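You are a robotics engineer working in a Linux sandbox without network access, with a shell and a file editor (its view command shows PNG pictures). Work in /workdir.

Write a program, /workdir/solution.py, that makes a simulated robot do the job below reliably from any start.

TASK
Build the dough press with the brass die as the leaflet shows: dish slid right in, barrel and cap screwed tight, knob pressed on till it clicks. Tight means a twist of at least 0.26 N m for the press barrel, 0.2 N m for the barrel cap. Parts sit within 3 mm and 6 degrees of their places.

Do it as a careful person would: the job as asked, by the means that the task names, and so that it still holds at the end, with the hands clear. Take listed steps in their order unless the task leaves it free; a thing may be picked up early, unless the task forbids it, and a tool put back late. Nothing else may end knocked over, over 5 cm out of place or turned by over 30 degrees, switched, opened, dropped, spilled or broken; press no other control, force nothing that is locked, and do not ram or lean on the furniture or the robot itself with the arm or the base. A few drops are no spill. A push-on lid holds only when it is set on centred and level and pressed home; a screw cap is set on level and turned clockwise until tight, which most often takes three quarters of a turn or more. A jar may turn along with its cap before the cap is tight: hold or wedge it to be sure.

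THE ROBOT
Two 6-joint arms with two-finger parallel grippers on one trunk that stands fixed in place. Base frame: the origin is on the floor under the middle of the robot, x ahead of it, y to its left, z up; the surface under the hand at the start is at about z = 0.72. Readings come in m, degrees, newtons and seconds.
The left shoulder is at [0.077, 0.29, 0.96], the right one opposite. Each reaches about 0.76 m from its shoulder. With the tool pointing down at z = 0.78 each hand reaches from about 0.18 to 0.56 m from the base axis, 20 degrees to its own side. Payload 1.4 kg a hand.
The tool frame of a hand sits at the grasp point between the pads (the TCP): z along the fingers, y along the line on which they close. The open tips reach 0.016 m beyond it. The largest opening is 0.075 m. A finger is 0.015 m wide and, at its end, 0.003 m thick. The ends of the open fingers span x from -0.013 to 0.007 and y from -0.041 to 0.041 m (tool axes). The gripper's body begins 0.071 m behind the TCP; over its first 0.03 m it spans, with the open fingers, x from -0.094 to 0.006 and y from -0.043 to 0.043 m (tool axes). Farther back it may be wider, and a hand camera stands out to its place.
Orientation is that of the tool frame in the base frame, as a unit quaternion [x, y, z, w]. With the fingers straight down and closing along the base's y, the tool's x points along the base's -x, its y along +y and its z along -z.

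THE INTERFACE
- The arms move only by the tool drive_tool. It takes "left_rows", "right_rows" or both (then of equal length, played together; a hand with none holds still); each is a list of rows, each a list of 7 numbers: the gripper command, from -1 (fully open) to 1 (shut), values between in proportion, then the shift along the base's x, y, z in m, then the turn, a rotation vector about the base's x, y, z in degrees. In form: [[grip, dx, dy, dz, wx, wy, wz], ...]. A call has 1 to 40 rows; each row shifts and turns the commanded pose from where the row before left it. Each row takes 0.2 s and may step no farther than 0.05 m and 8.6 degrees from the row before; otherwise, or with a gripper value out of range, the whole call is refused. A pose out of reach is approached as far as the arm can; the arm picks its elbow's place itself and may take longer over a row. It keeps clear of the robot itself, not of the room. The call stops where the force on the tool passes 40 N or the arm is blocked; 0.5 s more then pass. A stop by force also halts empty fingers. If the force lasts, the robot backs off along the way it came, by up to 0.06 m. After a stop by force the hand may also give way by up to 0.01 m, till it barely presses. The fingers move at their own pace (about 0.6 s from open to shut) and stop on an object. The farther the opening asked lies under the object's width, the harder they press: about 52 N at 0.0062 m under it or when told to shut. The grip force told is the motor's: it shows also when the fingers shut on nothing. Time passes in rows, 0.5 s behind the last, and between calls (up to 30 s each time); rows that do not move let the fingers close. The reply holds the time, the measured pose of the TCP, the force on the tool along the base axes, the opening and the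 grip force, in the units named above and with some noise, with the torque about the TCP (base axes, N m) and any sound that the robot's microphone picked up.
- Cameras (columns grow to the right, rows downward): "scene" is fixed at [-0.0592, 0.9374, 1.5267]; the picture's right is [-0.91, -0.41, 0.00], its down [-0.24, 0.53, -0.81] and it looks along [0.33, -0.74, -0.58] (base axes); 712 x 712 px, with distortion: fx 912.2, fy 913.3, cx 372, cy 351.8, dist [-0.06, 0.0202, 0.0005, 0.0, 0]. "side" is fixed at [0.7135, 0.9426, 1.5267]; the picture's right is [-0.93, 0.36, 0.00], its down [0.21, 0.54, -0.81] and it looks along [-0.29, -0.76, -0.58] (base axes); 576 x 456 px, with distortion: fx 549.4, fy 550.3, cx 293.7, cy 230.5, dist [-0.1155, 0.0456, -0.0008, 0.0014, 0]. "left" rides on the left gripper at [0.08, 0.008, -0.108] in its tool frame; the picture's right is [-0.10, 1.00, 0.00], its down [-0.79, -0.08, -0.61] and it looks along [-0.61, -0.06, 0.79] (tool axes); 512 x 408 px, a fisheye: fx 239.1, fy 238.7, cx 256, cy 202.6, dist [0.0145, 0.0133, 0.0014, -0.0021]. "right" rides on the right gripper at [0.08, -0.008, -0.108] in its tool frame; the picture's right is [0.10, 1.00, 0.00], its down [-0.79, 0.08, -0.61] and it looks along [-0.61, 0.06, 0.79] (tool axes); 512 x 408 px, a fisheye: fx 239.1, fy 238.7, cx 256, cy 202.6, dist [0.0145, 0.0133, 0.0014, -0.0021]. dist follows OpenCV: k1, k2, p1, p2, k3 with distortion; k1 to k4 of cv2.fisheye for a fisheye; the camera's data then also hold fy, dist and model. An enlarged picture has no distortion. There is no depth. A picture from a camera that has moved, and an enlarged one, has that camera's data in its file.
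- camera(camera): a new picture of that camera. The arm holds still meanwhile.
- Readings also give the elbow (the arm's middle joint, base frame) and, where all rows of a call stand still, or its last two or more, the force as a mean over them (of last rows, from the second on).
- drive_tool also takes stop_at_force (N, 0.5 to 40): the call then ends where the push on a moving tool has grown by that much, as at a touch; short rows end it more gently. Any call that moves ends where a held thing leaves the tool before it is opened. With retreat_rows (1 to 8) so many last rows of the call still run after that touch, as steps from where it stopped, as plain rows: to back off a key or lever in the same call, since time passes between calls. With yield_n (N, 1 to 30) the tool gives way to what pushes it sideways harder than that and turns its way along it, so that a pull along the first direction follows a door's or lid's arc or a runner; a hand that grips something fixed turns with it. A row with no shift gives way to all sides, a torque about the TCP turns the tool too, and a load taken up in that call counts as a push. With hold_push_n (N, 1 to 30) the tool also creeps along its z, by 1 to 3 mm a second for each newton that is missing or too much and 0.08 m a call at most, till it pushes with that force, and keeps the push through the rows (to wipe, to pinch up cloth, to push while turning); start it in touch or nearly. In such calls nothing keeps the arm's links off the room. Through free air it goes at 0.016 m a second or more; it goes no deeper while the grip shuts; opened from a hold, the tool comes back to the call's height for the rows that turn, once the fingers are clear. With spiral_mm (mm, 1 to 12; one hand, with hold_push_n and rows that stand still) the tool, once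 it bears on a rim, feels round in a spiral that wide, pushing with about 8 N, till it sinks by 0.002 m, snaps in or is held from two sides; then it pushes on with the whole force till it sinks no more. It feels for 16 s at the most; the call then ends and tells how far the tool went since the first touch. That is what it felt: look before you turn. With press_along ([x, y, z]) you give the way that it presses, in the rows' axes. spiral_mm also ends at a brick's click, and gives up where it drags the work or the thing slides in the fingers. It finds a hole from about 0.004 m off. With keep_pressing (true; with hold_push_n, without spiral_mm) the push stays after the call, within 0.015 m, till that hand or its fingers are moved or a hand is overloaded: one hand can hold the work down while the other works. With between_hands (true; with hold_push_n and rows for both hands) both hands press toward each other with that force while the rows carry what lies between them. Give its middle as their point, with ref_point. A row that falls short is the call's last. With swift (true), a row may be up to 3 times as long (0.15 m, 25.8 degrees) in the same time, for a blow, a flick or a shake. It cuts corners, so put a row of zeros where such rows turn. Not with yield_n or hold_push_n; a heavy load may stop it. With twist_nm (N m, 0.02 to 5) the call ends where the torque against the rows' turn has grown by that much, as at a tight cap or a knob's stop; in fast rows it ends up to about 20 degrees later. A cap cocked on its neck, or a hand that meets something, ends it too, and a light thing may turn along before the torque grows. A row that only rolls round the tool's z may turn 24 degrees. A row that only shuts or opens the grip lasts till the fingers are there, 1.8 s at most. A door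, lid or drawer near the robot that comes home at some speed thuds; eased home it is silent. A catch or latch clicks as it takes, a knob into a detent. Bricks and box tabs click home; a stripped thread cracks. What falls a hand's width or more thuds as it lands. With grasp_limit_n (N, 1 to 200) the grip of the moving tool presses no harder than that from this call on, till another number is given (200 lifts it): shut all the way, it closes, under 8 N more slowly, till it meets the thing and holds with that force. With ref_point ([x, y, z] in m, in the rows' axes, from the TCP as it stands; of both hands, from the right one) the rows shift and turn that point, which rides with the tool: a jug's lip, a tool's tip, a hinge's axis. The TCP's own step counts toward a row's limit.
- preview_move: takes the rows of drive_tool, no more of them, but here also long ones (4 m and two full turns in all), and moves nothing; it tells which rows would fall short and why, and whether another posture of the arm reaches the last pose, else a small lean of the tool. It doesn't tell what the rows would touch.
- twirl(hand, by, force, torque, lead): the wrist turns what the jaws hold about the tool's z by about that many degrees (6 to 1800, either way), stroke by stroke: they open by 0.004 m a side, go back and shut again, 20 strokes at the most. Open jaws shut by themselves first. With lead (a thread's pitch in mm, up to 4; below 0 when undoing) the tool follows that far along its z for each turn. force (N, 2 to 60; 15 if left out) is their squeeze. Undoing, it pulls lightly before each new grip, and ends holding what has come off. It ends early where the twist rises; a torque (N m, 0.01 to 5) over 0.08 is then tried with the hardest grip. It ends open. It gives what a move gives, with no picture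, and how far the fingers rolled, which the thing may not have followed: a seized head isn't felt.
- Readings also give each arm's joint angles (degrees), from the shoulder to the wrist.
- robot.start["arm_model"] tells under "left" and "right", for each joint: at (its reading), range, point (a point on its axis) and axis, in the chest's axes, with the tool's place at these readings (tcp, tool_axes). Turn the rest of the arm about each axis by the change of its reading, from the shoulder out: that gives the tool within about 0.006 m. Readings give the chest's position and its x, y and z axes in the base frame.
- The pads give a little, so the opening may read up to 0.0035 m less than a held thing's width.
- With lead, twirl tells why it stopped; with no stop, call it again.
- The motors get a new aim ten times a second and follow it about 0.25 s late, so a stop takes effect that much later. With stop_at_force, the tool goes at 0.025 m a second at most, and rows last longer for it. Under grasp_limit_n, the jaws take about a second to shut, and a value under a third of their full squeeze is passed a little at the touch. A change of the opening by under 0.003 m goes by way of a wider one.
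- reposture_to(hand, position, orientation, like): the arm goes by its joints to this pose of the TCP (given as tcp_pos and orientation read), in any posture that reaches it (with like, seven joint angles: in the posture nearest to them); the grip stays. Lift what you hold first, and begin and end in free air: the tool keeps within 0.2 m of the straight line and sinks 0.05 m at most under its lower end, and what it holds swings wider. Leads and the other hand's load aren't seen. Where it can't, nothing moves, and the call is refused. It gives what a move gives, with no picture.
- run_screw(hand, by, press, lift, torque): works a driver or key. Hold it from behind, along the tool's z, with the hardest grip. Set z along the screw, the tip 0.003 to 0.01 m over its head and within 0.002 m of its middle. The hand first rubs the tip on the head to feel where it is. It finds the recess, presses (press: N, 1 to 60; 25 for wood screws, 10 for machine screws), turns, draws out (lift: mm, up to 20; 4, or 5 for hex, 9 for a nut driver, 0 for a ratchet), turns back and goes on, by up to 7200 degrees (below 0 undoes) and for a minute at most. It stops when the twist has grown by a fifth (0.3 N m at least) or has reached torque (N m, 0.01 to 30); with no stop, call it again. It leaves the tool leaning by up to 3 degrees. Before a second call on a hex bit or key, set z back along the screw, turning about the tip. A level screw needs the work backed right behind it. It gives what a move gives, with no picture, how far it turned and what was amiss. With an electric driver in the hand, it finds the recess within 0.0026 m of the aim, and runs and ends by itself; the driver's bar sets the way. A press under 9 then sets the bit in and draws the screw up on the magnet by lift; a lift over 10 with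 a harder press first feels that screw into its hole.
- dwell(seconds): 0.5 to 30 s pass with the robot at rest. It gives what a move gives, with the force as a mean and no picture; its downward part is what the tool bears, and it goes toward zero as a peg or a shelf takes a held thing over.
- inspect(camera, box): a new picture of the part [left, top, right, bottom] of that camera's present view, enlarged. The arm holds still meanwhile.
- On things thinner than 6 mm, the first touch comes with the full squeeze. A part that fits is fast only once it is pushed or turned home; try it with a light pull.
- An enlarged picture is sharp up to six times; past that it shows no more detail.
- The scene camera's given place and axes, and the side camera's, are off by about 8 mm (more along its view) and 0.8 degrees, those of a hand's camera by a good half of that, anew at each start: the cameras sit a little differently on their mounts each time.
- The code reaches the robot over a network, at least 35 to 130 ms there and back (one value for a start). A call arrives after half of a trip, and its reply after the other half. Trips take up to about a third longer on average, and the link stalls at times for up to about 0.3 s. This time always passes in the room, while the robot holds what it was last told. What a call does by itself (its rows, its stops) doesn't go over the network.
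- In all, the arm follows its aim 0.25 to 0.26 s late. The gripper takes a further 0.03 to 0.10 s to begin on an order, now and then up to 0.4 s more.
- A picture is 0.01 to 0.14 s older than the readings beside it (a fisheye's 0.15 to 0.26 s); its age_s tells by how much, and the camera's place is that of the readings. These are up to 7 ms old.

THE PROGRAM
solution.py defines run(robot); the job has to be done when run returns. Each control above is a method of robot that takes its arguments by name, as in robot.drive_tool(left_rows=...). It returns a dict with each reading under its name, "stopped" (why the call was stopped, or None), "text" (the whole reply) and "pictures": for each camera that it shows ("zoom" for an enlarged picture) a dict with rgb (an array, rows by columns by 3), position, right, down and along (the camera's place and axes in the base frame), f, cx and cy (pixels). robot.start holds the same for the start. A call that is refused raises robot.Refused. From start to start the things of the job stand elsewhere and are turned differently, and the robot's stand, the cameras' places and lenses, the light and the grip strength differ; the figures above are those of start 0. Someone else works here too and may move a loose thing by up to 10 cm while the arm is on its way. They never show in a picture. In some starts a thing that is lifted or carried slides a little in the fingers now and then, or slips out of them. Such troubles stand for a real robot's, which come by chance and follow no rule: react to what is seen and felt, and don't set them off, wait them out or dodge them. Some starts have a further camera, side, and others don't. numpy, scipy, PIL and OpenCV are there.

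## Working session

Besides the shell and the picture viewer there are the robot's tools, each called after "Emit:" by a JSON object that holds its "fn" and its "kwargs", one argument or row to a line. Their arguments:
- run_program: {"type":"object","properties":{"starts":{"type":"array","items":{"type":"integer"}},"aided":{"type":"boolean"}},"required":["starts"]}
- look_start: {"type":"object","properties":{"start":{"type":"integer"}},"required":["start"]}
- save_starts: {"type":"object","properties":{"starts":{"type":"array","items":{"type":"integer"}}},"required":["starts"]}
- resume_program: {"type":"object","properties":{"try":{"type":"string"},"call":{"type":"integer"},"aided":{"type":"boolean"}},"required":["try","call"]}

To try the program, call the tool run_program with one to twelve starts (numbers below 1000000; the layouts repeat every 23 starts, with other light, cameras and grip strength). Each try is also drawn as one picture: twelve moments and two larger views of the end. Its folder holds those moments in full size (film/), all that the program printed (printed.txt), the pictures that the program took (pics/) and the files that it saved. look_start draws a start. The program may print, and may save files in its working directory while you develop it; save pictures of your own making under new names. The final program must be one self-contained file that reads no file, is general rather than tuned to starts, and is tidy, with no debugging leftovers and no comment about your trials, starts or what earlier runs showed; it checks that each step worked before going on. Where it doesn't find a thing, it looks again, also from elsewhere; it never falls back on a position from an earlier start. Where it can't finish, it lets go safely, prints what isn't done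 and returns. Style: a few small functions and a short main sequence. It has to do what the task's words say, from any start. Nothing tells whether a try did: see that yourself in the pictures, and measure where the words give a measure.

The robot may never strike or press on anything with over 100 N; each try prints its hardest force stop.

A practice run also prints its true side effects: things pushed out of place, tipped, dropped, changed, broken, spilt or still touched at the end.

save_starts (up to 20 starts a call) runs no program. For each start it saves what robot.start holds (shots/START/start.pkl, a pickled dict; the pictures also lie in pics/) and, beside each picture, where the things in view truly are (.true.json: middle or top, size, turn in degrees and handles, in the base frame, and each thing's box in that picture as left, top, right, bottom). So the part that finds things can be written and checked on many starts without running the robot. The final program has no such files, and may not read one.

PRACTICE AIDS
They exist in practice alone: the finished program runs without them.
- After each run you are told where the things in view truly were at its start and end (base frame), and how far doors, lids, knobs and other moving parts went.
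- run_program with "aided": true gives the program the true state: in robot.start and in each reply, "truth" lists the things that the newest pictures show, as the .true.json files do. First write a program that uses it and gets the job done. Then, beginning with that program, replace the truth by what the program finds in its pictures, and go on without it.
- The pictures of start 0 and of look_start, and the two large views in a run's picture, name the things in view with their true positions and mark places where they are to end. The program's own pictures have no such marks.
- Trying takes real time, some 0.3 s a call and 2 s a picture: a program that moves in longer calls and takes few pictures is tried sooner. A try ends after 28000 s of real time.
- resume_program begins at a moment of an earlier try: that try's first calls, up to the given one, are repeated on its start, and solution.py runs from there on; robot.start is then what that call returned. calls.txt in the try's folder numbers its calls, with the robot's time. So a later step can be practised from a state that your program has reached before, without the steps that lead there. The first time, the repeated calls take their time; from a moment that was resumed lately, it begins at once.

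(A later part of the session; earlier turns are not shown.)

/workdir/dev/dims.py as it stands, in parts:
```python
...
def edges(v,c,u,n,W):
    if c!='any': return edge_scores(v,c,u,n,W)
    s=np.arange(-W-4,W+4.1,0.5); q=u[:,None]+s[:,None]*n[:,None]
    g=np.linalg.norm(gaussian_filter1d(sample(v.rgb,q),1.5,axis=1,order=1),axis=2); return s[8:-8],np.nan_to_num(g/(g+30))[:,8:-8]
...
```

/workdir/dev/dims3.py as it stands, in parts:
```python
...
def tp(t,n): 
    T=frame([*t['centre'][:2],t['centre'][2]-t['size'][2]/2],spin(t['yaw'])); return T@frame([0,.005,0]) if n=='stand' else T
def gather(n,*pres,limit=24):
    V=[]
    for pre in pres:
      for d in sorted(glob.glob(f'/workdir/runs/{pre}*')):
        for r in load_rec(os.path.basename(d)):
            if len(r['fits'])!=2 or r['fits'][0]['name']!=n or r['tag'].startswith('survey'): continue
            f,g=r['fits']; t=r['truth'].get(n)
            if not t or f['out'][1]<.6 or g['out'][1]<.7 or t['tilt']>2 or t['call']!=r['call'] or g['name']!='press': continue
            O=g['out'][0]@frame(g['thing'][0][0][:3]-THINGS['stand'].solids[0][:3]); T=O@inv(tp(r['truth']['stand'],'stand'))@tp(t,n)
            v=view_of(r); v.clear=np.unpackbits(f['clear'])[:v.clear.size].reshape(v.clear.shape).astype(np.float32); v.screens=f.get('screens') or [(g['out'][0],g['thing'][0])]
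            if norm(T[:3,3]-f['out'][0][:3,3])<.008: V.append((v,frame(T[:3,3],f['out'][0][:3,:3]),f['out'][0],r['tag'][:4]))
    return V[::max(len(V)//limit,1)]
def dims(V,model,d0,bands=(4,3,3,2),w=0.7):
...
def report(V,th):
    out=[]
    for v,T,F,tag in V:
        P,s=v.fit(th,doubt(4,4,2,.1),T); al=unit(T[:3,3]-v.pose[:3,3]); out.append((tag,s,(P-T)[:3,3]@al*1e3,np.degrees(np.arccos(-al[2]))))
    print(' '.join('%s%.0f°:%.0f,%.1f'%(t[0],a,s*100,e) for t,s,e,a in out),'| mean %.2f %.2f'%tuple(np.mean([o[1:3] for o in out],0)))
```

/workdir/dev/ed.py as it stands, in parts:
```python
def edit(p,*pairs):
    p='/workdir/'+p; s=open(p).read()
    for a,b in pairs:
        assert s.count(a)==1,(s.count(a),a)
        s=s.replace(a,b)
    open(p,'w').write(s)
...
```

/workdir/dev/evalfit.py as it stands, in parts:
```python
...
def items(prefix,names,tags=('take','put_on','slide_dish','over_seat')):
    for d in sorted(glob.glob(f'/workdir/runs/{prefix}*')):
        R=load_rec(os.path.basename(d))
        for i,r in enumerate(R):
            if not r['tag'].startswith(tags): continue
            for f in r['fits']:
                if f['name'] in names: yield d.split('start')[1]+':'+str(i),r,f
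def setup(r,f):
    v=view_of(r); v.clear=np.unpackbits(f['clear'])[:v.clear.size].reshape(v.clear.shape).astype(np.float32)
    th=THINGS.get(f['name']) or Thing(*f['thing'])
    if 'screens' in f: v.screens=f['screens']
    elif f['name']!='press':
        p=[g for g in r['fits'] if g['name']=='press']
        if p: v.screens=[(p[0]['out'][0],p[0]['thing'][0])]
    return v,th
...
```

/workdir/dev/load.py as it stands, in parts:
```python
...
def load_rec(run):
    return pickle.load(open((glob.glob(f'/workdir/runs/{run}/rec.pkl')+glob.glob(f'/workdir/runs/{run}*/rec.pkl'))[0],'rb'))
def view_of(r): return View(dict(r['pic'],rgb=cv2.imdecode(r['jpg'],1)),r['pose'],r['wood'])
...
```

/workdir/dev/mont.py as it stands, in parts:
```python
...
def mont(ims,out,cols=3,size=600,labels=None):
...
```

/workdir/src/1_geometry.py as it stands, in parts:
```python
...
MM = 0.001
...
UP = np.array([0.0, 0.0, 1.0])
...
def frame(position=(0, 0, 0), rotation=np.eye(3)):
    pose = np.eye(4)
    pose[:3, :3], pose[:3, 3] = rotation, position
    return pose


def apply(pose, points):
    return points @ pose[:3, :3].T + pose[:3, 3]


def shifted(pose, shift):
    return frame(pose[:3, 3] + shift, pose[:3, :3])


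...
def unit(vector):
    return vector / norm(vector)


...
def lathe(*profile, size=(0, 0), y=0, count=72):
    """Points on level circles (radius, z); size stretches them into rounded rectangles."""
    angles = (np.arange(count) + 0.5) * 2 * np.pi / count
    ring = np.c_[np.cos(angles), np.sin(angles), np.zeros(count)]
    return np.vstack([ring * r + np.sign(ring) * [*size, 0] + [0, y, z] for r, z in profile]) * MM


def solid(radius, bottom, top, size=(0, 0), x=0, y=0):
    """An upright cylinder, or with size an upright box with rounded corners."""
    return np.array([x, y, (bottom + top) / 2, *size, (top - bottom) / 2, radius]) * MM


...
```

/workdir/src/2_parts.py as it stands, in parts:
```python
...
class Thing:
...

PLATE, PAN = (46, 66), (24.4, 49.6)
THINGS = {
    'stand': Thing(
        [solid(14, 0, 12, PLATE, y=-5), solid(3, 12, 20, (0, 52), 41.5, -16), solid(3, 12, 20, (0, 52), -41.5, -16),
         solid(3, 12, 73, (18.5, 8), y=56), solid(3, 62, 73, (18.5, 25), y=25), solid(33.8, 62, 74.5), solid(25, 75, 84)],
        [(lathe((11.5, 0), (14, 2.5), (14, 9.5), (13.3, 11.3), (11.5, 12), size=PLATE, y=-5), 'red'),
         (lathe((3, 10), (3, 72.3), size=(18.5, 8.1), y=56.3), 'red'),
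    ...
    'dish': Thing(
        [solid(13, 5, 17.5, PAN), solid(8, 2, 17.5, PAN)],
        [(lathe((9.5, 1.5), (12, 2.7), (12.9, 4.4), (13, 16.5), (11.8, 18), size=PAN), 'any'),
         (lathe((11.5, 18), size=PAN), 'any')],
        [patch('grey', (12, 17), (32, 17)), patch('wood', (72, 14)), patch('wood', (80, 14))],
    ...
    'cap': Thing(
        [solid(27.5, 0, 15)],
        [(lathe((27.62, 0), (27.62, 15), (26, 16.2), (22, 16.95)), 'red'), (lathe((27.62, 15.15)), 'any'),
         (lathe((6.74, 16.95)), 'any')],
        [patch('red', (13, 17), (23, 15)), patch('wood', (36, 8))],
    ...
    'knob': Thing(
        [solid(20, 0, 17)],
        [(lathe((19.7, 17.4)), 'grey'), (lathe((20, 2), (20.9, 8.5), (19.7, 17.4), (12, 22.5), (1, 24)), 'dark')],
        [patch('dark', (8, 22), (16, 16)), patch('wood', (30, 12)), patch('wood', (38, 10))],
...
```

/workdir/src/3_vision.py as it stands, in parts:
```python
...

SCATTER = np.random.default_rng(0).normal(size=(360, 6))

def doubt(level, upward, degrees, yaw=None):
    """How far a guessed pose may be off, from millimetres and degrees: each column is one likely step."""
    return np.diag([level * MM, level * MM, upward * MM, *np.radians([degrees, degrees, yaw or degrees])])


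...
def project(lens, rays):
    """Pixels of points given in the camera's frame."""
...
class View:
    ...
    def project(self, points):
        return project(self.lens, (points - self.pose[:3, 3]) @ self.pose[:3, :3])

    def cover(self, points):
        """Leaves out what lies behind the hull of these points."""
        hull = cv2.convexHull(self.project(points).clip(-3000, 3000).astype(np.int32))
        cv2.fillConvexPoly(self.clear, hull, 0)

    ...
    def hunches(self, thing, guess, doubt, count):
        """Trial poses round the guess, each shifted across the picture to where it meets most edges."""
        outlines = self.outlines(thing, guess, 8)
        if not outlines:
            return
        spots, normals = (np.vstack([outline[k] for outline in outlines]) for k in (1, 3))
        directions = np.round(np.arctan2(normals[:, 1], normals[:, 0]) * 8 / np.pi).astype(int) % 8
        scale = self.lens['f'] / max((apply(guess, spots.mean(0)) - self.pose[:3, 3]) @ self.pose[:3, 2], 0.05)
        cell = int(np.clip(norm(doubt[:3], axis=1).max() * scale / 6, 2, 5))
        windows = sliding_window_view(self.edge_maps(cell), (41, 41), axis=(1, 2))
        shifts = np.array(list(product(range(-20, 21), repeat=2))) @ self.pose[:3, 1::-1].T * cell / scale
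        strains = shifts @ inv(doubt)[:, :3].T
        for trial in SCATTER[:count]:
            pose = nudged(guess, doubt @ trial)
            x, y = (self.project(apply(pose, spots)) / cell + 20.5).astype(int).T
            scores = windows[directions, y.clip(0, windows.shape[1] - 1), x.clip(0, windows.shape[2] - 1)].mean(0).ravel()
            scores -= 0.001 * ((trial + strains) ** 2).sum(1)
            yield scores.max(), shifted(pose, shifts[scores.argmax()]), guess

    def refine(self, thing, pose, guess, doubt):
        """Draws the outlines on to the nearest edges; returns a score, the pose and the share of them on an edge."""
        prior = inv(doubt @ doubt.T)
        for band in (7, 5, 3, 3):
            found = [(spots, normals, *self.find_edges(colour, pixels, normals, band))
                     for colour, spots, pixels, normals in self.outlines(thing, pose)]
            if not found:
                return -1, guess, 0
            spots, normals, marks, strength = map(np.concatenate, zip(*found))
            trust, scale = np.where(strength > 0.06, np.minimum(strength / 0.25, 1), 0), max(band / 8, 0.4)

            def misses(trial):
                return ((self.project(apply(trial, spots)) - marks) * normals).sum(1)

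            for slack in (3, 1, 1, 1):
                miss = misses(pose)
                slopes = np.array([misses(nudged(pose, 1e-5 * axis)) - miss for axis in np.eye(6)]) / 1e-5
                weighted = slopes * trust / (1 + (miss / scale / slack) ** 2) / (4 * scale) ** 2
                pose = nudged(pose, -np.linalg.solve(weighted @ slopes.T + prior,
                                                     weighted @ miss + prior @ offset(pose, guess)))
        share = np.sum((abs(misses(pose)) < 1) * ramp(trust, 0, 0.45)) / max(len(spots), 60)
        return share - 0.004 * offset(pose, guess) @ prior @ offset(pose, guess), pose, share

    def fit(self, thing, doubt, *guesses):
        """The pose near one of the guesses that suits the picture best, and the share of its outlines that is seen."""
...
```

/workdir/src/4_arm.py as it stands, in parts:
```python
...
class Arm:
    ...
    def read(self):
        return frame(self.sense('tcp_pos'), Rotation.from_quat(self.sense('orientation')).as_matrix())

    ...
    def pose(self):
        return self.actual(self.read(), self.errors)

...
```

View /workdir/v/a.png

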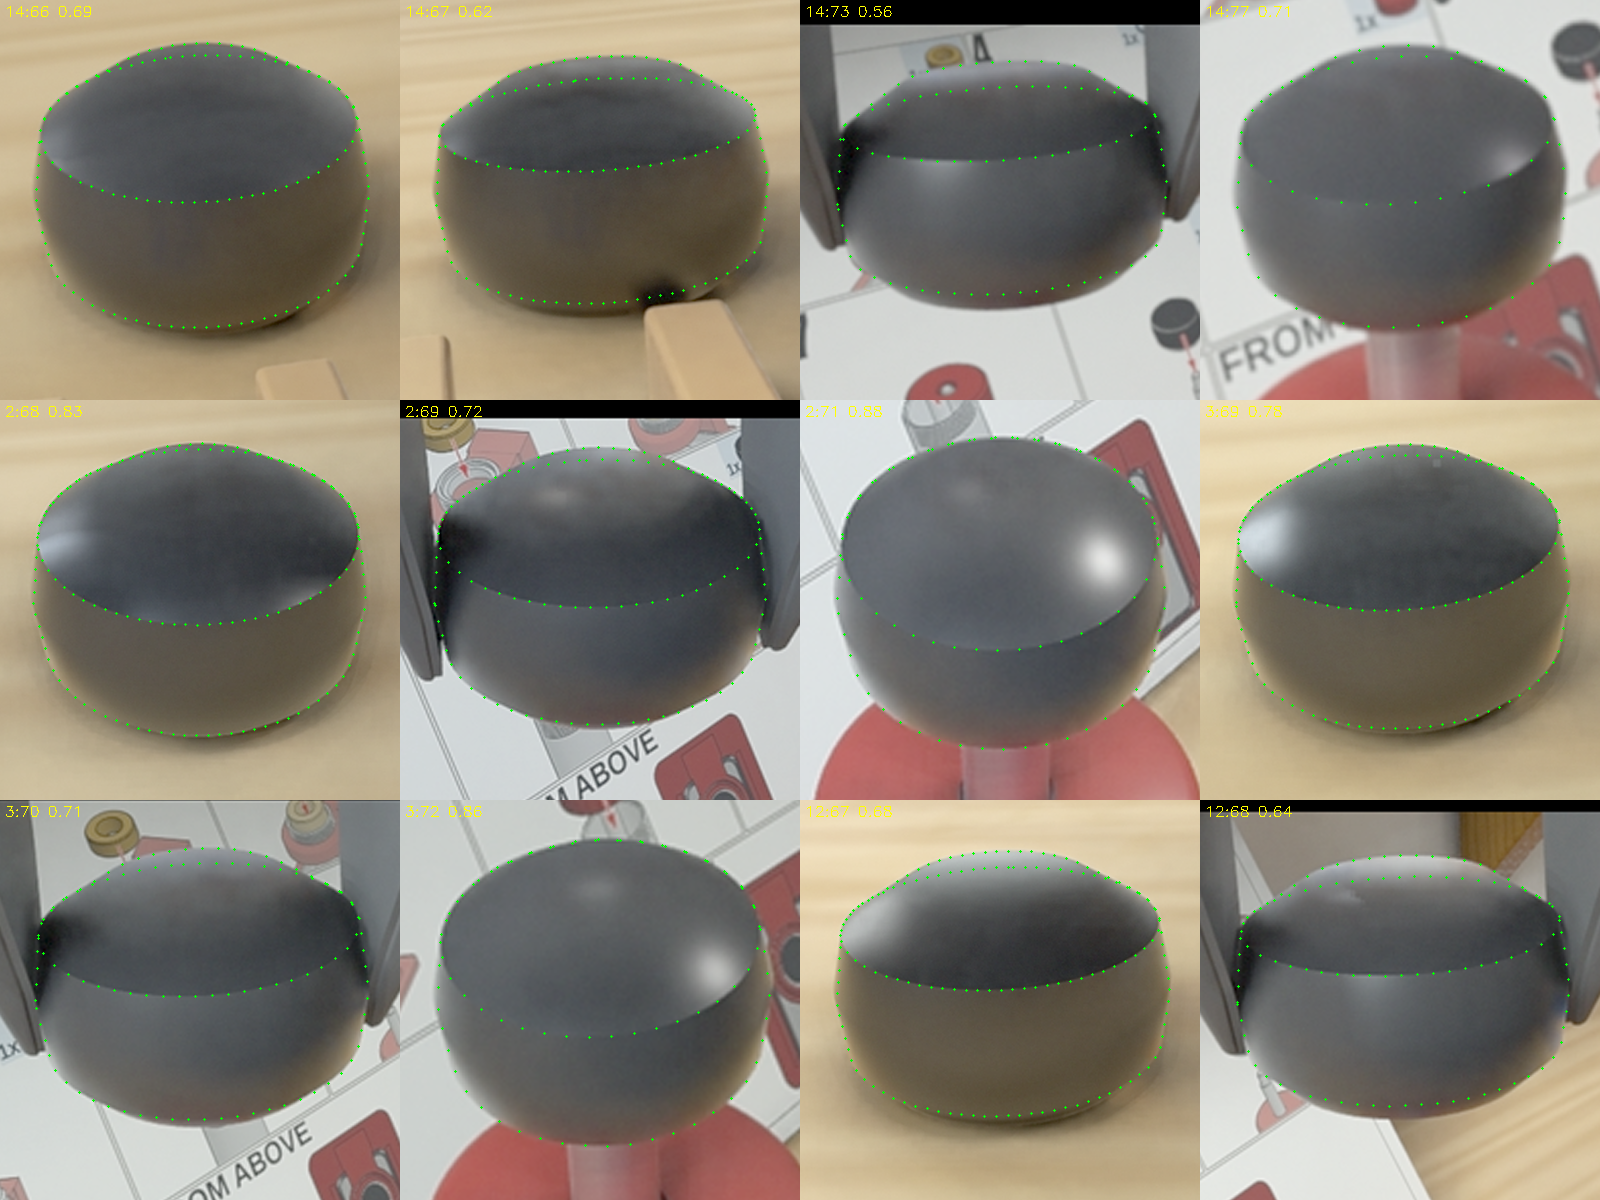

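```bash
cd /workdir && sed -i 's/f\[.out.\]\[1\]<.6 or g/f["out"][1]<.5 or g/' dev/dims3.py && cat > /tmp/k.py <<'E'
exec(open('/workdir/dev/dims3.py').read())
V=gather('knob','019','018',limit=30)
def knob(r0,r1,z1,r2,z2,r3,z3,r4,z4,r5,z5):
    return Thing([solid(20, 0, 17),solid(14,0,20.5)],[(lathe((r3, z3)), 'grey'), (lathe((r0,0),(r1, z1), (r2, z2), (r3, z3), (r4, z4), (r5, z5),(1,24)), 'dark')])
report(V,THINGS['knob'])
th=dims(V,knob,dict(r0=17,r1=20,z1=3,r2=21,z2=9,r3=19.7,z3=17.4,r4=13,z4=21.8,r5=9,z5=23.3),bands=(8,5,3,3,2),w=0.4)
report(V,th)
V=gather('cap','019',limit=30)
def cap(r0,z0,r1,z1,r2,z2,r3,z3,rh,zh,r00):
    return Thing([solid(27.5, 0, 15),solid(22,0,16.4)],[(lathe((r00,0),(r0, z0), (r1, z1), (r2, z2), (r3, z3)), 'red'), (lathe((r1, z1)), 'any'),(lathe((rh, zh)), 'any')])
report(V,THINGS['cap'])
th=dims(V,cap,dict(r0=27.6,z0=0.5,r1=27.6,z1=15,r2=26,z2=16.2,r3=22,z3=16.95,rh=6.74,zh=16.95,r00=27),w=0.7)
report(V,th)
E
time python3 /tmp/k.py
```

```text
p65°:63,-0.2 p65°:74,2.9 o49°:90,1.0 p69°:56,3.2 o58°:72,0.1 p52°:76,-0.3 p51°:81,-0.4 o42°:91,-0.0 p57°:73,0.0 p55°:72,-0.1 o45°:89,0.5 p58°:68,-0.4 p57°:74,-0.8 o46°:87,0.4 o51°:89,0.2 p59°:71,-0.6 p59°:62,-0.8 o49°:86,0.5 p51°:78,2.4 p51°:77,2.2 o44°:80,0.7 o40°:81,0.2 o51°:86,1.9 | mean 0.77 0.55
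23 {'r0': 17.0, 'r1': 19.92, 'z1': 4.0, 'r2': 20.91, 'z2': 11.42, 'r3': 19.5, 'z3': 19.12, 'r4': 12.22, 'z4': 24.0, 'r5': 9.0, 'z5': 23.3}
p65°:77,-0.2 p65°:68,2.4 o49°:90,0.7 p69°:56,1.1 o58°:76,-0.1 p52°:72,-0.4 p51°:79,-0.4 o42°:91,-0.2 p57°:80,-0.1 p55°:79,-0.2 o45°:91,0.4 p58°:75,-0.4 p57°:82,-0.9 o46°:89,-0.1 o51°:87,-0.2 p59°:80,-0.6 p59°:71,-0.9 o49°:85,0.2 p51°:75,2.3 p51°:73,2.1 o44°:82,0.4 o40°:82,0.1 o51°:88,1.2 | mean 0.80 0.27
p82°:64,-1.3 p84°:61,-0.5 p51°:95,-0.4 p50°:94,-0.8 o41°:91,-0.1 o42°:96,1.3 o41°:95,0.7 p71°:70,-0.7 p70°:71,-0.8 p71°:70,-0.2 o62°:90,0.5 o52°:87,0.6 o55°:93,0.3 p52°:95,-0.7 p51°:92,-0.2 o43°:92,-0.8 o41°:94,0.4 o43°:96,1.6 p63°:86,-0.7 p62°:82,-0.6 o52°:93,-0.2 o40°:96,0.0 o41°:97,0.2 p55°:89,-0.4 p55°:87,-0.8 o45°:97,-0.5 o40°:95,-0.0 o42°:92,-0.2 p66°:83,-0.5 p65°:80,-1.1 p65°:77,-1.0 o55°:95,-0.5 o50°:94,0.2 o51°:96,-0.2 p68°:68,-1.2 p67°:66,-0.8 o56°:95,-0.1 o44°:95,0.2 o45°:97,0.7 p55°:89,-0.1 p55°:88,-0.4 o45°:95,0.4 o40°:92,0.6 o41°:97,1.1 | mean 0.88 -0.16
44 {'r0': 27.74, 'z0': -0.01, 'r1': 27.6, 'z1': 15.14, 'r2': 27.34, 'z2': 15.32, 'r3': 22.06, 'z3': 16.64, 'rh': 6.71, 'zh': 16.87, 'r00': 27.63}
p82°:82,-0.3 p84°:60,-0.5 p51°:93,0.1 p50°:91,-0.3 o41°:91,0.4 o42°:96,1.7 o41°:95,1.0 p71°:85,-0.4 p70°:83,-0.7 p71°:75,-0.4 o62°:88,0.8 o52°:85,1.0 o55°:91,0.7 p52°:95,-0.2 p51°:90,0.3 o43°:93,-0.3 o41°:95,0.9 o43°:96,1.9 p63°:91,-0.4 p62°:88,-0.3 o52°:95,0.2 o40°:95,0.4 o41°:96,0.6 p55°:87,0.0 p55°:86,-0.4 o45°:97,-0.1 o40°:95,0.4 o42°:92,0.3 p66°:87,-0.3 p65°:89,-0.9 p65°:78,-1.0 o55°:94,-0.1 o50°:94,0.7 o51°:96,0.3 p68°:76,-0.9 p67°:79,-0.4 o56°:95,0.3 o44°:95,0.6 o45°:97,1.1 p55°:88,0.2 p55°:88,-0.1 o45°:94,0.9 o40°:93,1.0 o41°:97,1.5 | mean 0.90 0.22
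real	0m56.896s
user	0m55.653s
sys	0m1.127s
```

```bash
cd /workdir && cat > /tmp/k.py <<'E'
exec(open('/workdir/dev/dims3.py').read())
V=gather('knob','019','018',limit=30)
def knob(r0,z0,r1,z1,r2,z2,r3,z3,r4,z4):
    return Thing([solid(19.5, 0, 19),solid(14,0,22.5)],[(lathe((r3, z3)), 'grey'), (lathe((r0,z0),(r1, z1), (r2, z2), (r3, z3), (r4, z4)), 'dark')])
th=dims(V,knob,dict(r0=18,z0=1,r1=19.9,z1=4,r2=21,z2=11.4,r3=19.5,z3=19.2,r4=12,z4=24),bands=(8,5,3,3,2),w=0.4)
report(V,th)
import itertools
def gd(*pres):
    V=[]
    for pre in pres:
      for d in sorted(glob.glob(f'/workdir/runs/{pre}*')):
        for r in load_rec(os.path.basename(d)):
            if len(r['fits'])!=2 or r['fits'][0]['name']!='dish' or r['tag'].startswith('survey'): continue
            f,g=r['fits']; t=r['truth'].get('dish')
            if not t or f['out'][1]<.6 or g['out'][1]<.7 or t['call']!=r['call'] or g['name']!='press': continue
            O=g['out'][0]@frame(g['thing'][0][0][:3]-THINGS['stand'].solids[0][:3]); T=O@inv(tp(r['truth']['stand'],'stand'))@tp(t,'dish')
            v=view_of(r); v.clear=np.unpackbits(f['clear'])[:v.clear.size].reshape(v.clear.shape).astype(np.float32); v.screens=f.get('screens')
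            F=f['out'][0]; c=apply(F,UP*.009); tc=apply(T,UP*.009)
            if norm(tc-c)<.008: V.append((v,shifted(F,tc-c),F,r['tag'][:4]))
    return V
V=gd('019','018','016'); print(len(V))
def rep(V,th):
    out=[]
    for v,T,F,tag in V:
        P,s=v.fit(th,doubt(4,4,3,3),T); al=unit(T[:3,3]-v.pose[:3,3]); d=(apply(P,UP*.009)-apply(T,UP*.009))*1e3; out.append((tag,s,d@al,np.degrees(np.arccos(-al[2])),d@unit(al*[1,1,0]),d[2]))
    print(' '.join('%s%.0f°:%.0f,%.1f'%(o[0][0],o[3],o[1]*100,o[2]) for o in out),'| mean',np.mean([o[1:3]+o[4:] for o in out],0),np.std([o[1:3]+o[4:] for o in out],0))
rep(V,THINGS['dish'])
def dish(a,b,r0,z0,r1,z1,r2,z2,r3,z3,r4,z4,r5,z5):
    P=(a,b); return Thing(THINGS['dish'].solids,[(lathe((r0,z0),(r1,z1),(r2,z2),(r3,z3),(r4,z4),size=P),'any'),(lathe((r5,z5),size=P),'any')])
th=dims(V,dish,dict(a=24.4,b=49.6,r0=9.5,z0=1.5,r1=12,z1=2.7,r2=12.9,z2=4.4,r3=13,z3=16.5,r4=11.8,z4=18,r5=11.5,z5=18),bands=(5,4,3,3,2),w=0.7)
rep(V,th)
E
time python3 /tmp/k.py
```

```text
23 {'r0': 18.13, 'z0': 2.19, 'r1': 19.9, 'z1': 3.96, 'r2': 20.91, 'z2': 11.59, 'r3': 19.5, 'z3': 19.12, 'r4': 12.08, 'z4': 24.09}
p65°:79,-0.9 p65°:66,3.1 o49°:90,0.6 p69°:60,3.7 o58°:84,-0.3 p52°:76,-0.3 p51°:80,-0.3 o42°:92,-0.1 p57°:77,-0.1 p55°:76,-0.3 o45°:90,0.5 p58°:78,-0.5 p57°:78,-1.1 o46°:89,0.2 o51°:89,-0.0 p59°:84,-0.7 p59°:73,-0.9 o49°:89,0.3 p51°:77,2.3 p51°:75,2.2 o44°:83,0.6 o40°:80,0.1 o51°:88,1.4 | mean 0.80 0.42
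62Traceback (most recent call last):
  File "/tmp/k.py", line 27, in <module>
    rep(V,THINGS['dish'])
    ~~~^^^^^^^^^^^^^^^^^^
  File "/tmp/k.py", line 25, in rep
    P,s=v.fit(th,doubt(4,4,3,3),T); al=unit(T[:3,3]-v.pose[:3,3]); d=(apply(P,UP*.009)-apply(T,UP*.009))*1e3; out.append((tag,s,d@al,np.degrees(np.arccos(-al[2])),d@unit(al*[1,1,0]),d[2]))
        ~~~~~^^^^^^^^^^^^^^^^^^^^^
  File "/workdir/src/3_vision.py", line 175, in fit
    hunches = [hunch for guess in guesses for hunch in self.hunches(thing, guess, doubt, count)]
                                                       ~~~~~~~~~~~~^^^^^^^^^^^^^^^^^^^^^^^^^^^^
  File "/workdir/src/3_vision.py", line 132, in hunches
    outlines = self.outlines(thing, guess, 8)
  File "/workdir/src/3_vision.py", line 114, in outlines
    outlines = [(colour, *self.outline(points, pose, thing.solids, spacing)) for points, colour in thing.edges]
                          ~~~~~~~~~~~~^^^^^^^^^^^^^^^^^^^^^^^^^^^^^^^^^^^^^
  File "/workdir/src/3_vision.py", line 93, in outline
    for screen in [(pose, solids), *self.screens] if solids else ():
                  ^^^^^^^^^^^^^^^^^^^^^^^^^^^^^^^
TypeError: Value after * must be an iterable, not NoneType

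real	0m29.725s
user	0m28.051s
sys	0m1.644s
```

```bash
cd /workdir && python3 - <<'E'
s=open('/tmp/k.py').read()
a=s.index("V=gather('knob'"); b=s.index('import itertools')
s=s[:a]+s[b:]
s=s.replace("v.screens=f.get('screens')","v.screens=f.get('screens') or [(g['out'][0],g['thing'][0])]").replace("V=gd('019','018','016')","V=gd('019','018')[::1]")
open('/tmp/k2.py','w').write(s)
E
time python3 /tmp/k2.py
```

```text
45
s74°:87,-0.9 o41°:63,-5.8 o41°:78,4.0 o40°:75,-2.6 o39°:69,-2.2 o52°:83,1.5 s49°:75,1.0 s50°:86,0.1 o40°:86,0.0 s48°:92,1.3 s49°:80,3.9 o43°:79,-0.6 s37°:66,-0.5 s39°:78,0.6 s35°:73,2.4 o27°:65,0.5 o41°:70,0.3 s36°:70,1.1 s49°:74,0.6 s50°:86,-1.3 o42°:85,0.6 s48°:87,-0.3 s49°:88,-0.9 s48°:81,-0.5 o39°:81,0.0 s43°:82,0.6 s45°:81,-1.6 o41°:78,-0.2 o34°:83,2.3 s59°:89,-7.2 o48°:83,-1.0 s55°:82,-0.7 s55°:85,2.2 o45°:88,-0.9 s55°:81,5.1 o49°:80,-0.5 s52°:79,5.1 o47°:76,-0.1 s57°:79,3.1 s52°:85,5.6 o46°:78,-0.6 s49°:75,-1.2 s49°:83,-2.1 o38°:86,0.0 o49°:81,1.7 | mean [ 0.8   0.26 -0.49 -0.93] [0.07 2.4  1.91 1.61]
45 {'a': 24.65, 'b': 49.96, 'r0': 9.59, 'z0': 0.02, 'r1': 11.81, 'z1': 1.19, 'r2': 12.84, 'z2': 2.84, 'r3': 12.75, 'z3': 15.69, 'r4': 11.06, 'z4': 16.91, 'r5': 11.49, 'z5': 16.64}
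s74°:89,-0.2 o41°:64,-6.5 o41°:76,-3.1 o40°:74,-2.7 o39°:76,-1.6 o52°:84,1.5 s49°:77,0.8 s50°:84,-0.5 o40°:85,0.5 s48°:90,0.9 s49°:79,3.5 o43°:74,-2.0 s37°:68,-0.2 s39°:79,0.3 s35°:75,1.9 o27°:70,0.1 o41°:69,0.7 s36°:71,0.2 s49°:75,-0.2 s50°:88,-1.9 o42°:87,0.3 s48°:84,-0.7 s49°:87,-1.3 s48°:80,-1.0 o39°:81,-2.3 s43°:85,-0.5 s45°:80,-1.8 o41°:80,-2.0 o34°:78,4.3 s59°:83,1.8 o48°:78,-1.2 s55°:89,-0.3 s55°:87,-0.1 o45°:88,-1.0 s55°:86,4.9 o49°:80,-0.9 s52°:84,4.5 o47°:75,-0.7 s57°:80,2.6 s52°:88,4.8 o46°:75,-1.3 s49°:71,-1.2 s49°:83,-2.7 o38°:86,-0.4 o49°:76,-0.3 | mean [ 0.8  -0.11 -0.03  0.12] [0.06 2.18 1.73 1.48]
real	0m37.523s
user	0m36.044s
sys	0m1.170s
```

```bash
cd /workdir && python3 - <<'E'
s=open('/tmp/k2.py').read()
s=s[:s.index("rep(V,THINGS['dish'])")]
open('/workdir/dev/dishv.py','w').write(s)
E
cat > /tmp/k3.py <<'E'
exec(open('/workdir/dev/dishv.py').read())
ims=[];lab=[]
def dish(a,b,r0,z0,r1,z1,r2,z2,r3,z3,r4,z4,r5,z5):
    P=(a,b); return Thing(THINGS['dish'].solids,[(lathe((r0,z0),(r1,z1),(r2,z2),(r3,z3),(r4,z4),size=P),'any'),(lathe((r5,z5),size=P),'any')])
for i in (1,2,8,9,28,34,36,39):
    v,T,F,tag=V[i]; im=v.lens['rgb'][...,::-1].copy(); im=cv2.resize(im,None,fx=2,fy=2,interpolation=cv2.INTER_CUBIC)
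    u=v.project(apply(T,lathe((12.5,18),size=(25,50),count=40)))*2+.5
    for q in u: cv2.circle(im,(int(q[0]),int(q[1])),1,(0,255,0),-1)
    c=((u.min(0)+u.max(0))/2); h=np.ptp(u,axis=0).max()*.58
    M=np.array([[250/h,0,250-c[0]*250/h],[0,250/h,250-c[1]*250/h]]); ims.append(cv2.warpAffine(im,M,(500,500))[::-1,::-1].copy()); lab.append(str(i))
mont(ims,'v/a.png',4,500,lab)
E
python3 /tmp/k3.py
```

```text
45
```

View /workdir/v/a.png

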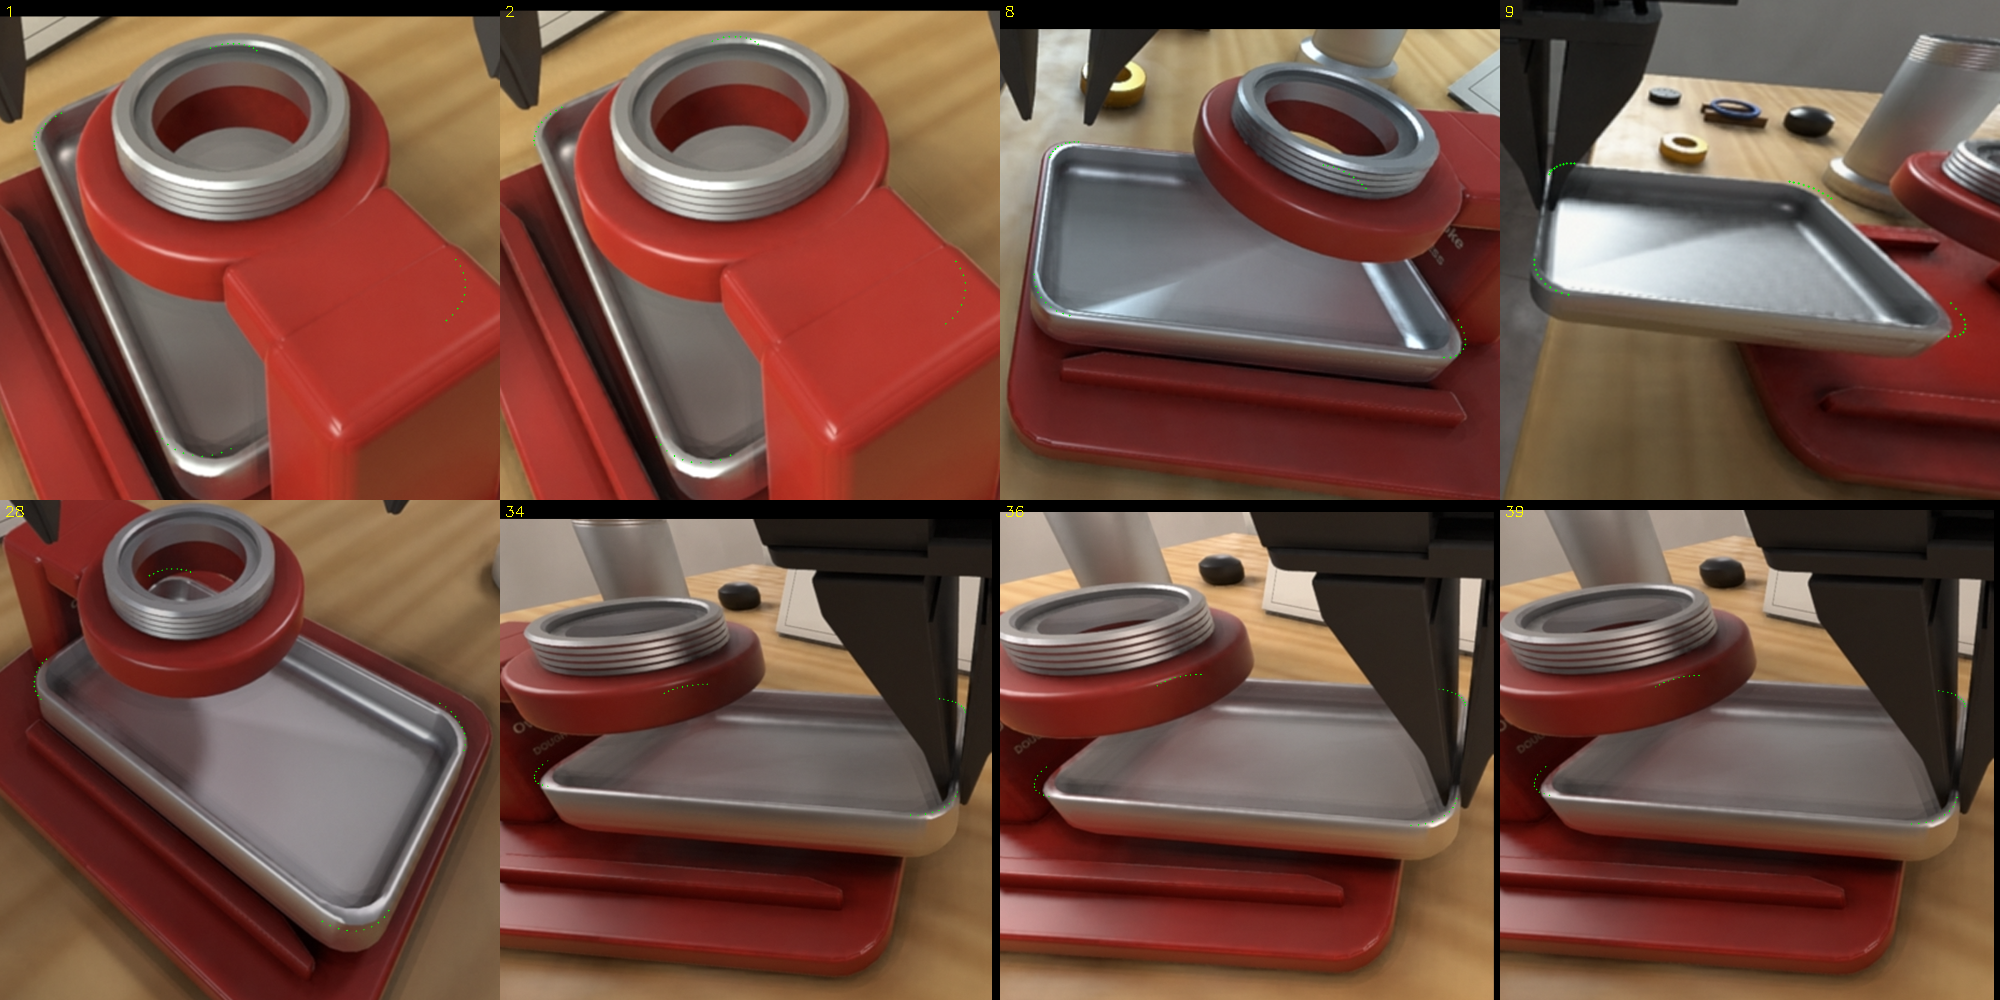

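```bash
cd /workdir && cat > /tmp/k3.py <<'E'
exec(open('/workdir/dev/dishv.py').read())
def rep2(V,th,lab):
    out=[]
    for v,T,F,tag in V:
        P,s=v.fit(th,doubt(4,4,3,3),T); al=unit(T[:3,3]-v.pose[:3,3]); d=(apply(P,UP*.009)-apply(T,UP*.009))*1e3; out.append((s,d@al,d@unit(al*[1,1,0]),d[2]))
    print(lab,np.mean(out,0),np.std(out,0),'mad',np.median(abs(out-np.median(out,0)),0),flush=True)
S=THINGS['dish'].solids
for r in (10,13,16):
    P=(37.5-r,62.5-r)
    body=lathe((r-3.2,0),(r-1,1.2),(r,2.9),(r,16),(r-1.2,17.4),size=P)
    rep2(V,Thing(S,[(body,'any'),(lathe((r-1.3,17),size=P),'any')]),f'{r} any')
    rep2(V,Thing(S,[(body,'-red'),(lathe((r-.2,16.5),size=P),'light')]),f'{r} light')
r=13;P=(24.5,49.5);body=lathe((r-3.2,0),(r-1,1.2),(r,2.9),(r,16),(r-1.2,17.4),size=P)
rep2(V,Thing(S,[(body,'-red'),(lathe((r-.2,16.5),size=P),'grey')]),f'{r} grey')
rep2(V,Thing(S,[(body,'-red')]),f'{r} hull only')
rep2(V,Thing(S,[(body,'-red'),(lathe((r-2.2,17),size=P),'-light')]),f'{r} inner')
E
time python3 /tmp/k3.py
```

```text
45
10 any [ 0.76  1.13  0.67 -0.95] [0.06 2.58 2.15 1.59] mad [0.03 0.96 0.94 0.59]
10 light [ 0.8   0.72  0.38 -0.7 ] [0.06 2.05 1.47 1.53] mad [0.03 0.97 0.85 0.64]
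13 any [ 0.79 -0.03 -0.23 -0.19] [0.06 1.84 1.4  1.33] mad [0.04 1.03 0.87 0.62]
13 light [ 0.83 -0.09 -0.36 -0.24] [0.05 1.67 1.2  1.32] mad [0.04 1.12 0.81 0.55]
16 any [ 0.78 -0.2  -0.45 -0.17] [0.08 1.97 1.63 1.39] mad [0.06 0.98 0.95 0.65]
16 light [ 0.82 -0.04 -0.39 -0.35] [0.06 1.06 1.02 0.85] mad [0.03 0.61 0.69 0.54]
13 grey [ 0.83 -0.28 -0.46 -0.07] [0.06 1.61 1.18 1.24] mad [0.04 1.16 0.77 0.77]
13 hull only [ 0.85 -0.11 -0.43 -0.28] [0.06 1.61 1.25 1.15] mad [0.03 0.56 0.49 0.38]
13 inner [ 0.71  0.5   0.23 -0.47] [0.09 2.2  1.84 1.39] mad [0.05 1.07 0.82 0.81]
real	1m51.300s
user	1m49.985s
sys	0m0.759s
```

```bash
cd /workdir && python3 - <<'E'
s=open('/tmp/k3.py').read()
s=s[:s.index("for r in (10")]
s+='''
def dish(a,b,r0,r1,z1,r2,z2,r3,z3,r4,z4,r5,z5):
    P=(a,b); return Thing(S,[(lathe((r0,0),(r1,z1),(r2,z2),(r3,z3),(r4,z4),size=P),'-red'),(lathe((r5,z5),size=P),'light')])
th=dims(V,dish,dict(a=22,b=47,r0=12.3,r1=14.5,z1=1.2,r2=15.5,z2=2.9,r3=15.5,z3=16,r4=14.3,z4=17.4,r5=15.3,z5=16.5),bands=(5,4,3,3,2),w=0.7)
rep2(V,th,'fitted')
rep2(V,Thing(S,th.edges[:1]),'hull')
for r in (14.5,15):
    P=(37.5-r,62.5-r)
    body=lathe((r-3.2,0),(r-1,1.2),(r,2.9),(r,16),(r-1.2,17.4),size=P)
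    rep2(V,Thing(S,[(body,'-red'),(lathe((r-.2,16.5),size=P),'light')]),f'{r} light')
'''
open('/tmp/k4.py','w').write(s)
E
time python3 /tmp/k4.py
```

```text
45
45 {'a': 24.31, 'b': 50.07, 'r0': 10.46, 'r1': 11.15, 'z1': -0.19, 'r2': 13.15, 'z2': 3.61, 'r3': 12.9, 'z3': 15.81, 'r4': 12.0, 'z4': 16.39, 'r5': 12.77, 'z5': 15.94}
fitted [ 0.85 -0.62 -0.39  0.45] [0.09 1.25 1.11 1.06] mad [0.04 0.64 0.45 0.53]
hull [ 0.87 -0.67 -0.36  0.57] [0.11 1.23 0.84 1.34] mad [0.07 0.37 0.41 0.44]
14.5 light [ 0.82 -0.05 -0.36 -0.32] [0.07 1.49 1.26 1.06] mad [0.03 0.96 0.95 0.61]
15 light [ 0.82 -0.05 -0.4  -0.35] [0.06 1.64 1.42 1.12] mad [0.02 0.94 0.76 0.64]
real	1m12.770s
user	1m7.760s
sys	0m1.683s
```

```bash
cd /workdir && cp -r src src_019 && cat dev/ed.py dev/surv.py && python3 - <<'E'
exec(open('/workdir/dev/ed.py').read())
edit('src/2_parts.py',
("PLATE, PAN = (46, 66), (24.4, 49.6)","PLATE, PAN = (46, 66), (24.3, 50)"),
("""        [solid(13, 5, 17.5, PAN), solid(8, 2, 17.5, PAN)],
        [(lathe((9.5, 1.5), (12, 2.7), (12.9, 4.4), (13, 16.5), (11.8, 18), size=PAN), 'any'),
         (lathe((11.5, 18), size=PAN), 'any')],""",
"""        [solid(12.8, 3.5, 16, PAN), solid(9, 0.5, 16, PAN)],
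        [(lathe((10.5, 0), (11.6, 0.6), (13.1, 3.5), (12.9, 15.8), (12, 16.6), size=PAN), '-red'),
         (lathe((12.8, 16), size=PAN), 'light')],"""),
("""        [solid(27.5, 0, 15)],
        [(lathe((27.62, 0), (27.62, 15), (26, 16.2), (22, 16.95)), 'red'), (lathe((27.62, 15.15)), 'any'),
         (lathe((6.74, 16.95)), 'any')],""",
"""        [solid(27.5, 0, 15), solid(22, 0, 16.4)],
        [(lathe((27.68, 0), (27.6, 15.15), (27.3, 15.35), (22, 16.7)), 'red'), (lathe((27.6, 15.15)), 'any'),
         (lathe((6.72, 16.9)), 'any')],"""),
("""        [solid(20, 0, 17)],
        [(lathe((19.7, 17.4)), 'grey'), (lathe((20, 2), (20.9, 8.5), (19.7, 17.4), (12, 22.5), (1, 24)), 'dark')],""",
"""        [solid(19.5, 0, 19), solid(14, 0, 22.5)],
        [(lathe((19.5, 19.1)), 'any'), (lathe((17, 0.8), (19.9, 4), (20.9, 11.5), (19.5, 19.1), (12.1, 24)), 'dark')],"""))
E
cat > dev/vtest.py <<'E'
# vtest.py PREFIX : refits the recorded fits; shares of true and false ones per part, and depth errors
exec(open('/workdir/dev/evalfit.py').read().split("if __name__")[0])
from collections import defaultdict
def run_test(pre,names,every=1):
    S=defaultdict(list); n=0
    for d in sorted(glob.glob(f'/workdir/runs/{pre}*')):
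        for i,r in enumerate(load_rec(os.path.basename(d))):
            T=r['truth']
            for j,f in enumerate(r['fits']):
                name=f['name']
                if name not in names: continue
                n+=1
                if n%every: continue
                v,th=setup(r,f); kind=r['tag'][:4]; key=d.split('start')[1]+f':{i}:{j}'
                if name=='tips': S[name,kind,True].append((v.fit(th,f['doubt'],*f['guesses'])[1],f['out'][1],key)); continue
                p,s=v.fit(th,f['doubt'],*f['guesses']); t=T.get('stand' if name=='press' else name)
                true=bool(t) and norm(np.array(t['centre'][:2])-p[:2,3])<.03 and (name=='press' or abs(t['foot_top_z'][0]-p[2,3])<.02) and t['tilt']<30
                S[name,kind if true else 'all',true].append((s,f['out'][1],key))
    for (name,kind,true),rows in sorted(S.items()):
        rows.sort(reverse=not true); a=np.array([x[:2] for x in rows])
        print(name,kind,true,len(rows),'new %.2f old %.2f'%tuple(a.mean(0)),' '.join(f'{k}={s*100:.0f}/{o*100:.0f}' for s,o,k in rows[:4]),flush=True)
if __name__=='__main__': run_test(sys.argv[1],sys.argv[2].split(','),int(sys.argv[3]) if len(sys.argv)>3 else 1)
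E
```

```text
def edit(p,*pairs):
    p='/workdir/'+p; s=open(p).read()
    for a,b in pairs:
        assert s.count(a)==1,(s.count(a),a)
        s=s.replace(a,b)
    open(p,'w').write(s)
def between(p,a,b,new):
    p='/workdir/'+p; s=open(p).read(); i=s.index(a); j=s.index(b,i) if b else len(s)
    open(p,'w').write(s[:i]+new+s[j:])
# shares of true and false finds in the surveys
exec(open('/workdir/dev/load.py').read())
from collections import defaultdict
T=defaultdict(list);F=defaultdict(list)
for pre in sys.argv[1:]:
  for d in sorted(glob.glob(f'/workdir/runs/{pre}*')):
    for i,r in enumerate(load_rec(os.path.basename(d))):
        if not r['tag'].startswith('survey') or not r['fits']: continue
        f=max(r['fits'][-1:],key=lambda f:f['out'][1]); n=f['name'].replace('press','stand'); t=r['truth'].get(n)
        ok=t and norm(np.subtract(t['centre'][:2],f['out'][0][:2,3]))<(.05 if n=='stand' else .02)
        (T if ok else F)[n].append((round(f['out'][1]*100),d.split('start')[1]+':'+str(i)))
for n in T: print(n,len(T[n]),'true low',' '.join(f'{s}@{k}' for s,k in sorted(T[n])[:4]),'| false high',len(F[n]),' '.join(f'{s}@{k}' for s,k in sorted(F[n])[::-1][:3]))
```

```bash
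cd /workdir && python3 - <<'E'
exec(open('/workdir/dev/ed.py').read())
edit('src/3_vision.py',
("""        scale = self.lens['f'] / max((apply(guess, spots.mean(0)) - self.pose[:3, 3]) @ self.pose[:3, 2], 0.05)
""","""        scale = self.scale(apply(guess, spots.mean(0)))
"""),
("""    def cover(self, points):""","""    def scale(self, point):
        \"\"\"Pixels to the metre at the point.\"\"\"
        return self.lens['f'] / max((point - self.pose[:3, 3]) @ self.pose[:3, 2], 0.05)

    def cover(self, points):"""),
("""        prior = inv(doubt @ doubt.T)
        for band in (7, 5, 3, 3):
""","""        prior, blur = inv(doubt @ doubt.T), max(BLUR * self.scale(guess[:3, 3]), 1)
        for band in np.array([7, 5, 3, 3]) * blur:
"""),
("(abs(misses(pose)) < 1)","(abs(misses(pose)) < blur)"),
("SCATTER = np","BLUR = 0.18 * MM    # how exactly the shapes are known\nSCATTER = np"))
E
(python3 dev/vtest.py 019 cap,knob,dish,tips > /tmp/o1.txt &  python3 dev/vtest.py 019 stand,press,die,gasket,barrel,plunger 3 > /tmp/o2.txt; wait); cat /tmp/o1.txt /tmp/o2.txt
```

```text
cap all False 1 new 0.34 old 0.31 11:73:0=34/31
cap over True 35 new 0.83 old 0.83 11:78:0=30/30 11:82:0=32/32 11:74:0=33/34 11:80:0=34/32
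cap put_ True 25 new 0.82 old 0.77 11:71:0=44/46 11:72:0=56/63 11:69:0=71/60 3:63:0=78/68
cap surv True 12 new 0.95 old 0.95 1:39:0=79/79 6:32:0=95/96 11:23:0=96/95 22:23:0=96/95
cap take True 23 new 0.70 old 0.71 11:83:0=18/19 11:81:0=20/21 11:79:0=21/20 11:77:0=22/19
dish all False 112 new 0.40 old 0.37 19:37:0=83/60 19:42:0=77/76 19:53:0=75/77 19:55:0=75/66
dish over True 28 new 0.77 old 0.74 6:56:0=51/54 6:47:1=55/77 1:63:0=57/64 6:47:0=63/56
dish slid True 44 new 0.80 old 0.77 17:46:0=62/54 14:34:0=65/74 14:33:0=68/91 1:52:0=68/82
dish surv True 28 new 0.84 old 0.73 11:36:0=65/65 3:33:1=66/73 12:17:0=72/83 3:33:0=73/74
dish take True 48 new 0.77 old 0.69 1:74:0=44/56 1:71:0=45/47 1:64:0=53/53 6:60:0=54/63
knob all False 86 new 0.25 old 0.26 6:105:1=56/71 6:105:0=51/36 6:172:1=48/44 6:106:1=47/45
knob over True 7 new 0.88 old 0.86 14:77:0=82/71 3:72:0=87/86 22:93:0=88/89 20:77:0=88/87
knob put_ True 41 new 0.73 old 0.62 6:104:0=50/83 6:102:0=53/76 22:86:0=55/68 22:88:0=55/68
knob surv True 12 new 0.83 old 0.86 19:25:1=79/83 3:24:1=80/81 6:33:1=80/87 12:30:1=81/82
knob take True 18 new 0.85 old 0.77 6:99:0=76/56 14:66:0=77/69 12:66:0=79/75 22:69:0=81/83
tips cali True 54 new 0.68 old 0.68 17:4:0=63/63 1:27:0=64/64 12:4:0=64/64 11:4:0=65/65
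barrel all False 41 new 0.22 old 0.22 4:54:1=47/47 4:194:1=33/33 4:89:1=32/32 4:159:1=31/31
barrel over True 9 new 0.90 old 0.90 14:50:0=82/82 11:58:0=87/87 6:86:0=87/87 3:53:0=89/89
barrel put_ True 5 new 0.94 old 0.94 22:51:0=91/91 11:55:0=92/92 20:56:0=94/94 17:61:0=95/95
barrel surv True 2 new 0.83 old 0.83 14:21:0=82/82 1:37:0=84/84
barrel take True 9 new 0.86 old 0.86 14:46:0=82/82 4:52:0=82/82 3:49:0=85/85 12:47:0=86/86
die over True 2 new 0.84 old 0.84 20:48:0=84/84 17:53:0=85/85
die put_ True 8 new 0.95 old 0.95 11:44:0=89/88 14:39:0=92/90 3:42:0=95/95 6:68:0=96/96
die surv True 5 new 0.78 old 0.78 11:19:0=77/77 12:28:0=77/77 6:28:0=77/77 3:19:0=78/78
die take True 8 new 0.92 old 0.92 4:43:0=85/85 3:40:0=92/92 17:49:0=92/92 20:44:0=93/93
gasket all False 3 new 0.17 old 0.17 12:19:0=31/31 20:21:0=15/15 17:20:0=5/5
gasket over True 2 new 0.82 old 0.82 11:51:0=73/73 22:47:0=92/92
gasket put_ True 8 new 0.91 old 0.90 6:72:0=89/87 3:46:0=89/87 2:45:0=89/89 14:43:0=89/89
gasket surv True 4 new 0.72 old 0.72 20:31:0=70/70 19:20:0=72/72 22:20:0=72/72 17:30:0=73/73
gasket take True 4 new 0.93 old 0.93 22:43:0=89/89 17:55:0=92/92 20:50:0=95/95 11:47:0=96/96
plunger all False 2 new 0.27 old 0.27 4:29:0=29/29 4:22:0=26/26
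plunger over True 4 new 0.86 old 0.86 3:60:0=80/80 12:58:0=85/85 2:59:0=88/88 14:57:0=92/92
plunger put_ True 5 new 0.92 old 0.92 17:68:0=90/90 6:90:0=91/91 20:63:0=92/92 11:62:0=93/93
plunger surv True 4 new 0.90 old 0.90 3:22:0=85/85 6:31:0=89/89 2:21:0=92/92 11:22:0=93/93
plunger take True 7 new 0.90 old 0.90 14:53:0=87/87 3:56:0=88/88 12:54:0=90/90 2:55:0=90/90
press over True 41 new 0.83 old 0.83 19:54:2=69/69 6:56:2=70/70 3:54:1=71/71 6:84:1=71/71
press put_ True 41 new 0.85 old 0.85 14:55:1=46/46 2:50:1=73/73 12:49:1=73/73 3:51:1=73/73
press slid True 16 new 0.74 old 0.74 1:53:1=62/62 1:50:1=62/62 1:58:1=62/62 6:53:1=67/67
press surv True 10 new 0.71 old 0.71 11:1:0=52/52 6:1:1=64/64 4:2:0=65/65 6:10:0=69/69
stand cali True 45 new 0.79 old 0.79 3:8:0=64/64 1:31:0=65/65 1:15:0=68/68 17:10:0=69/69
```

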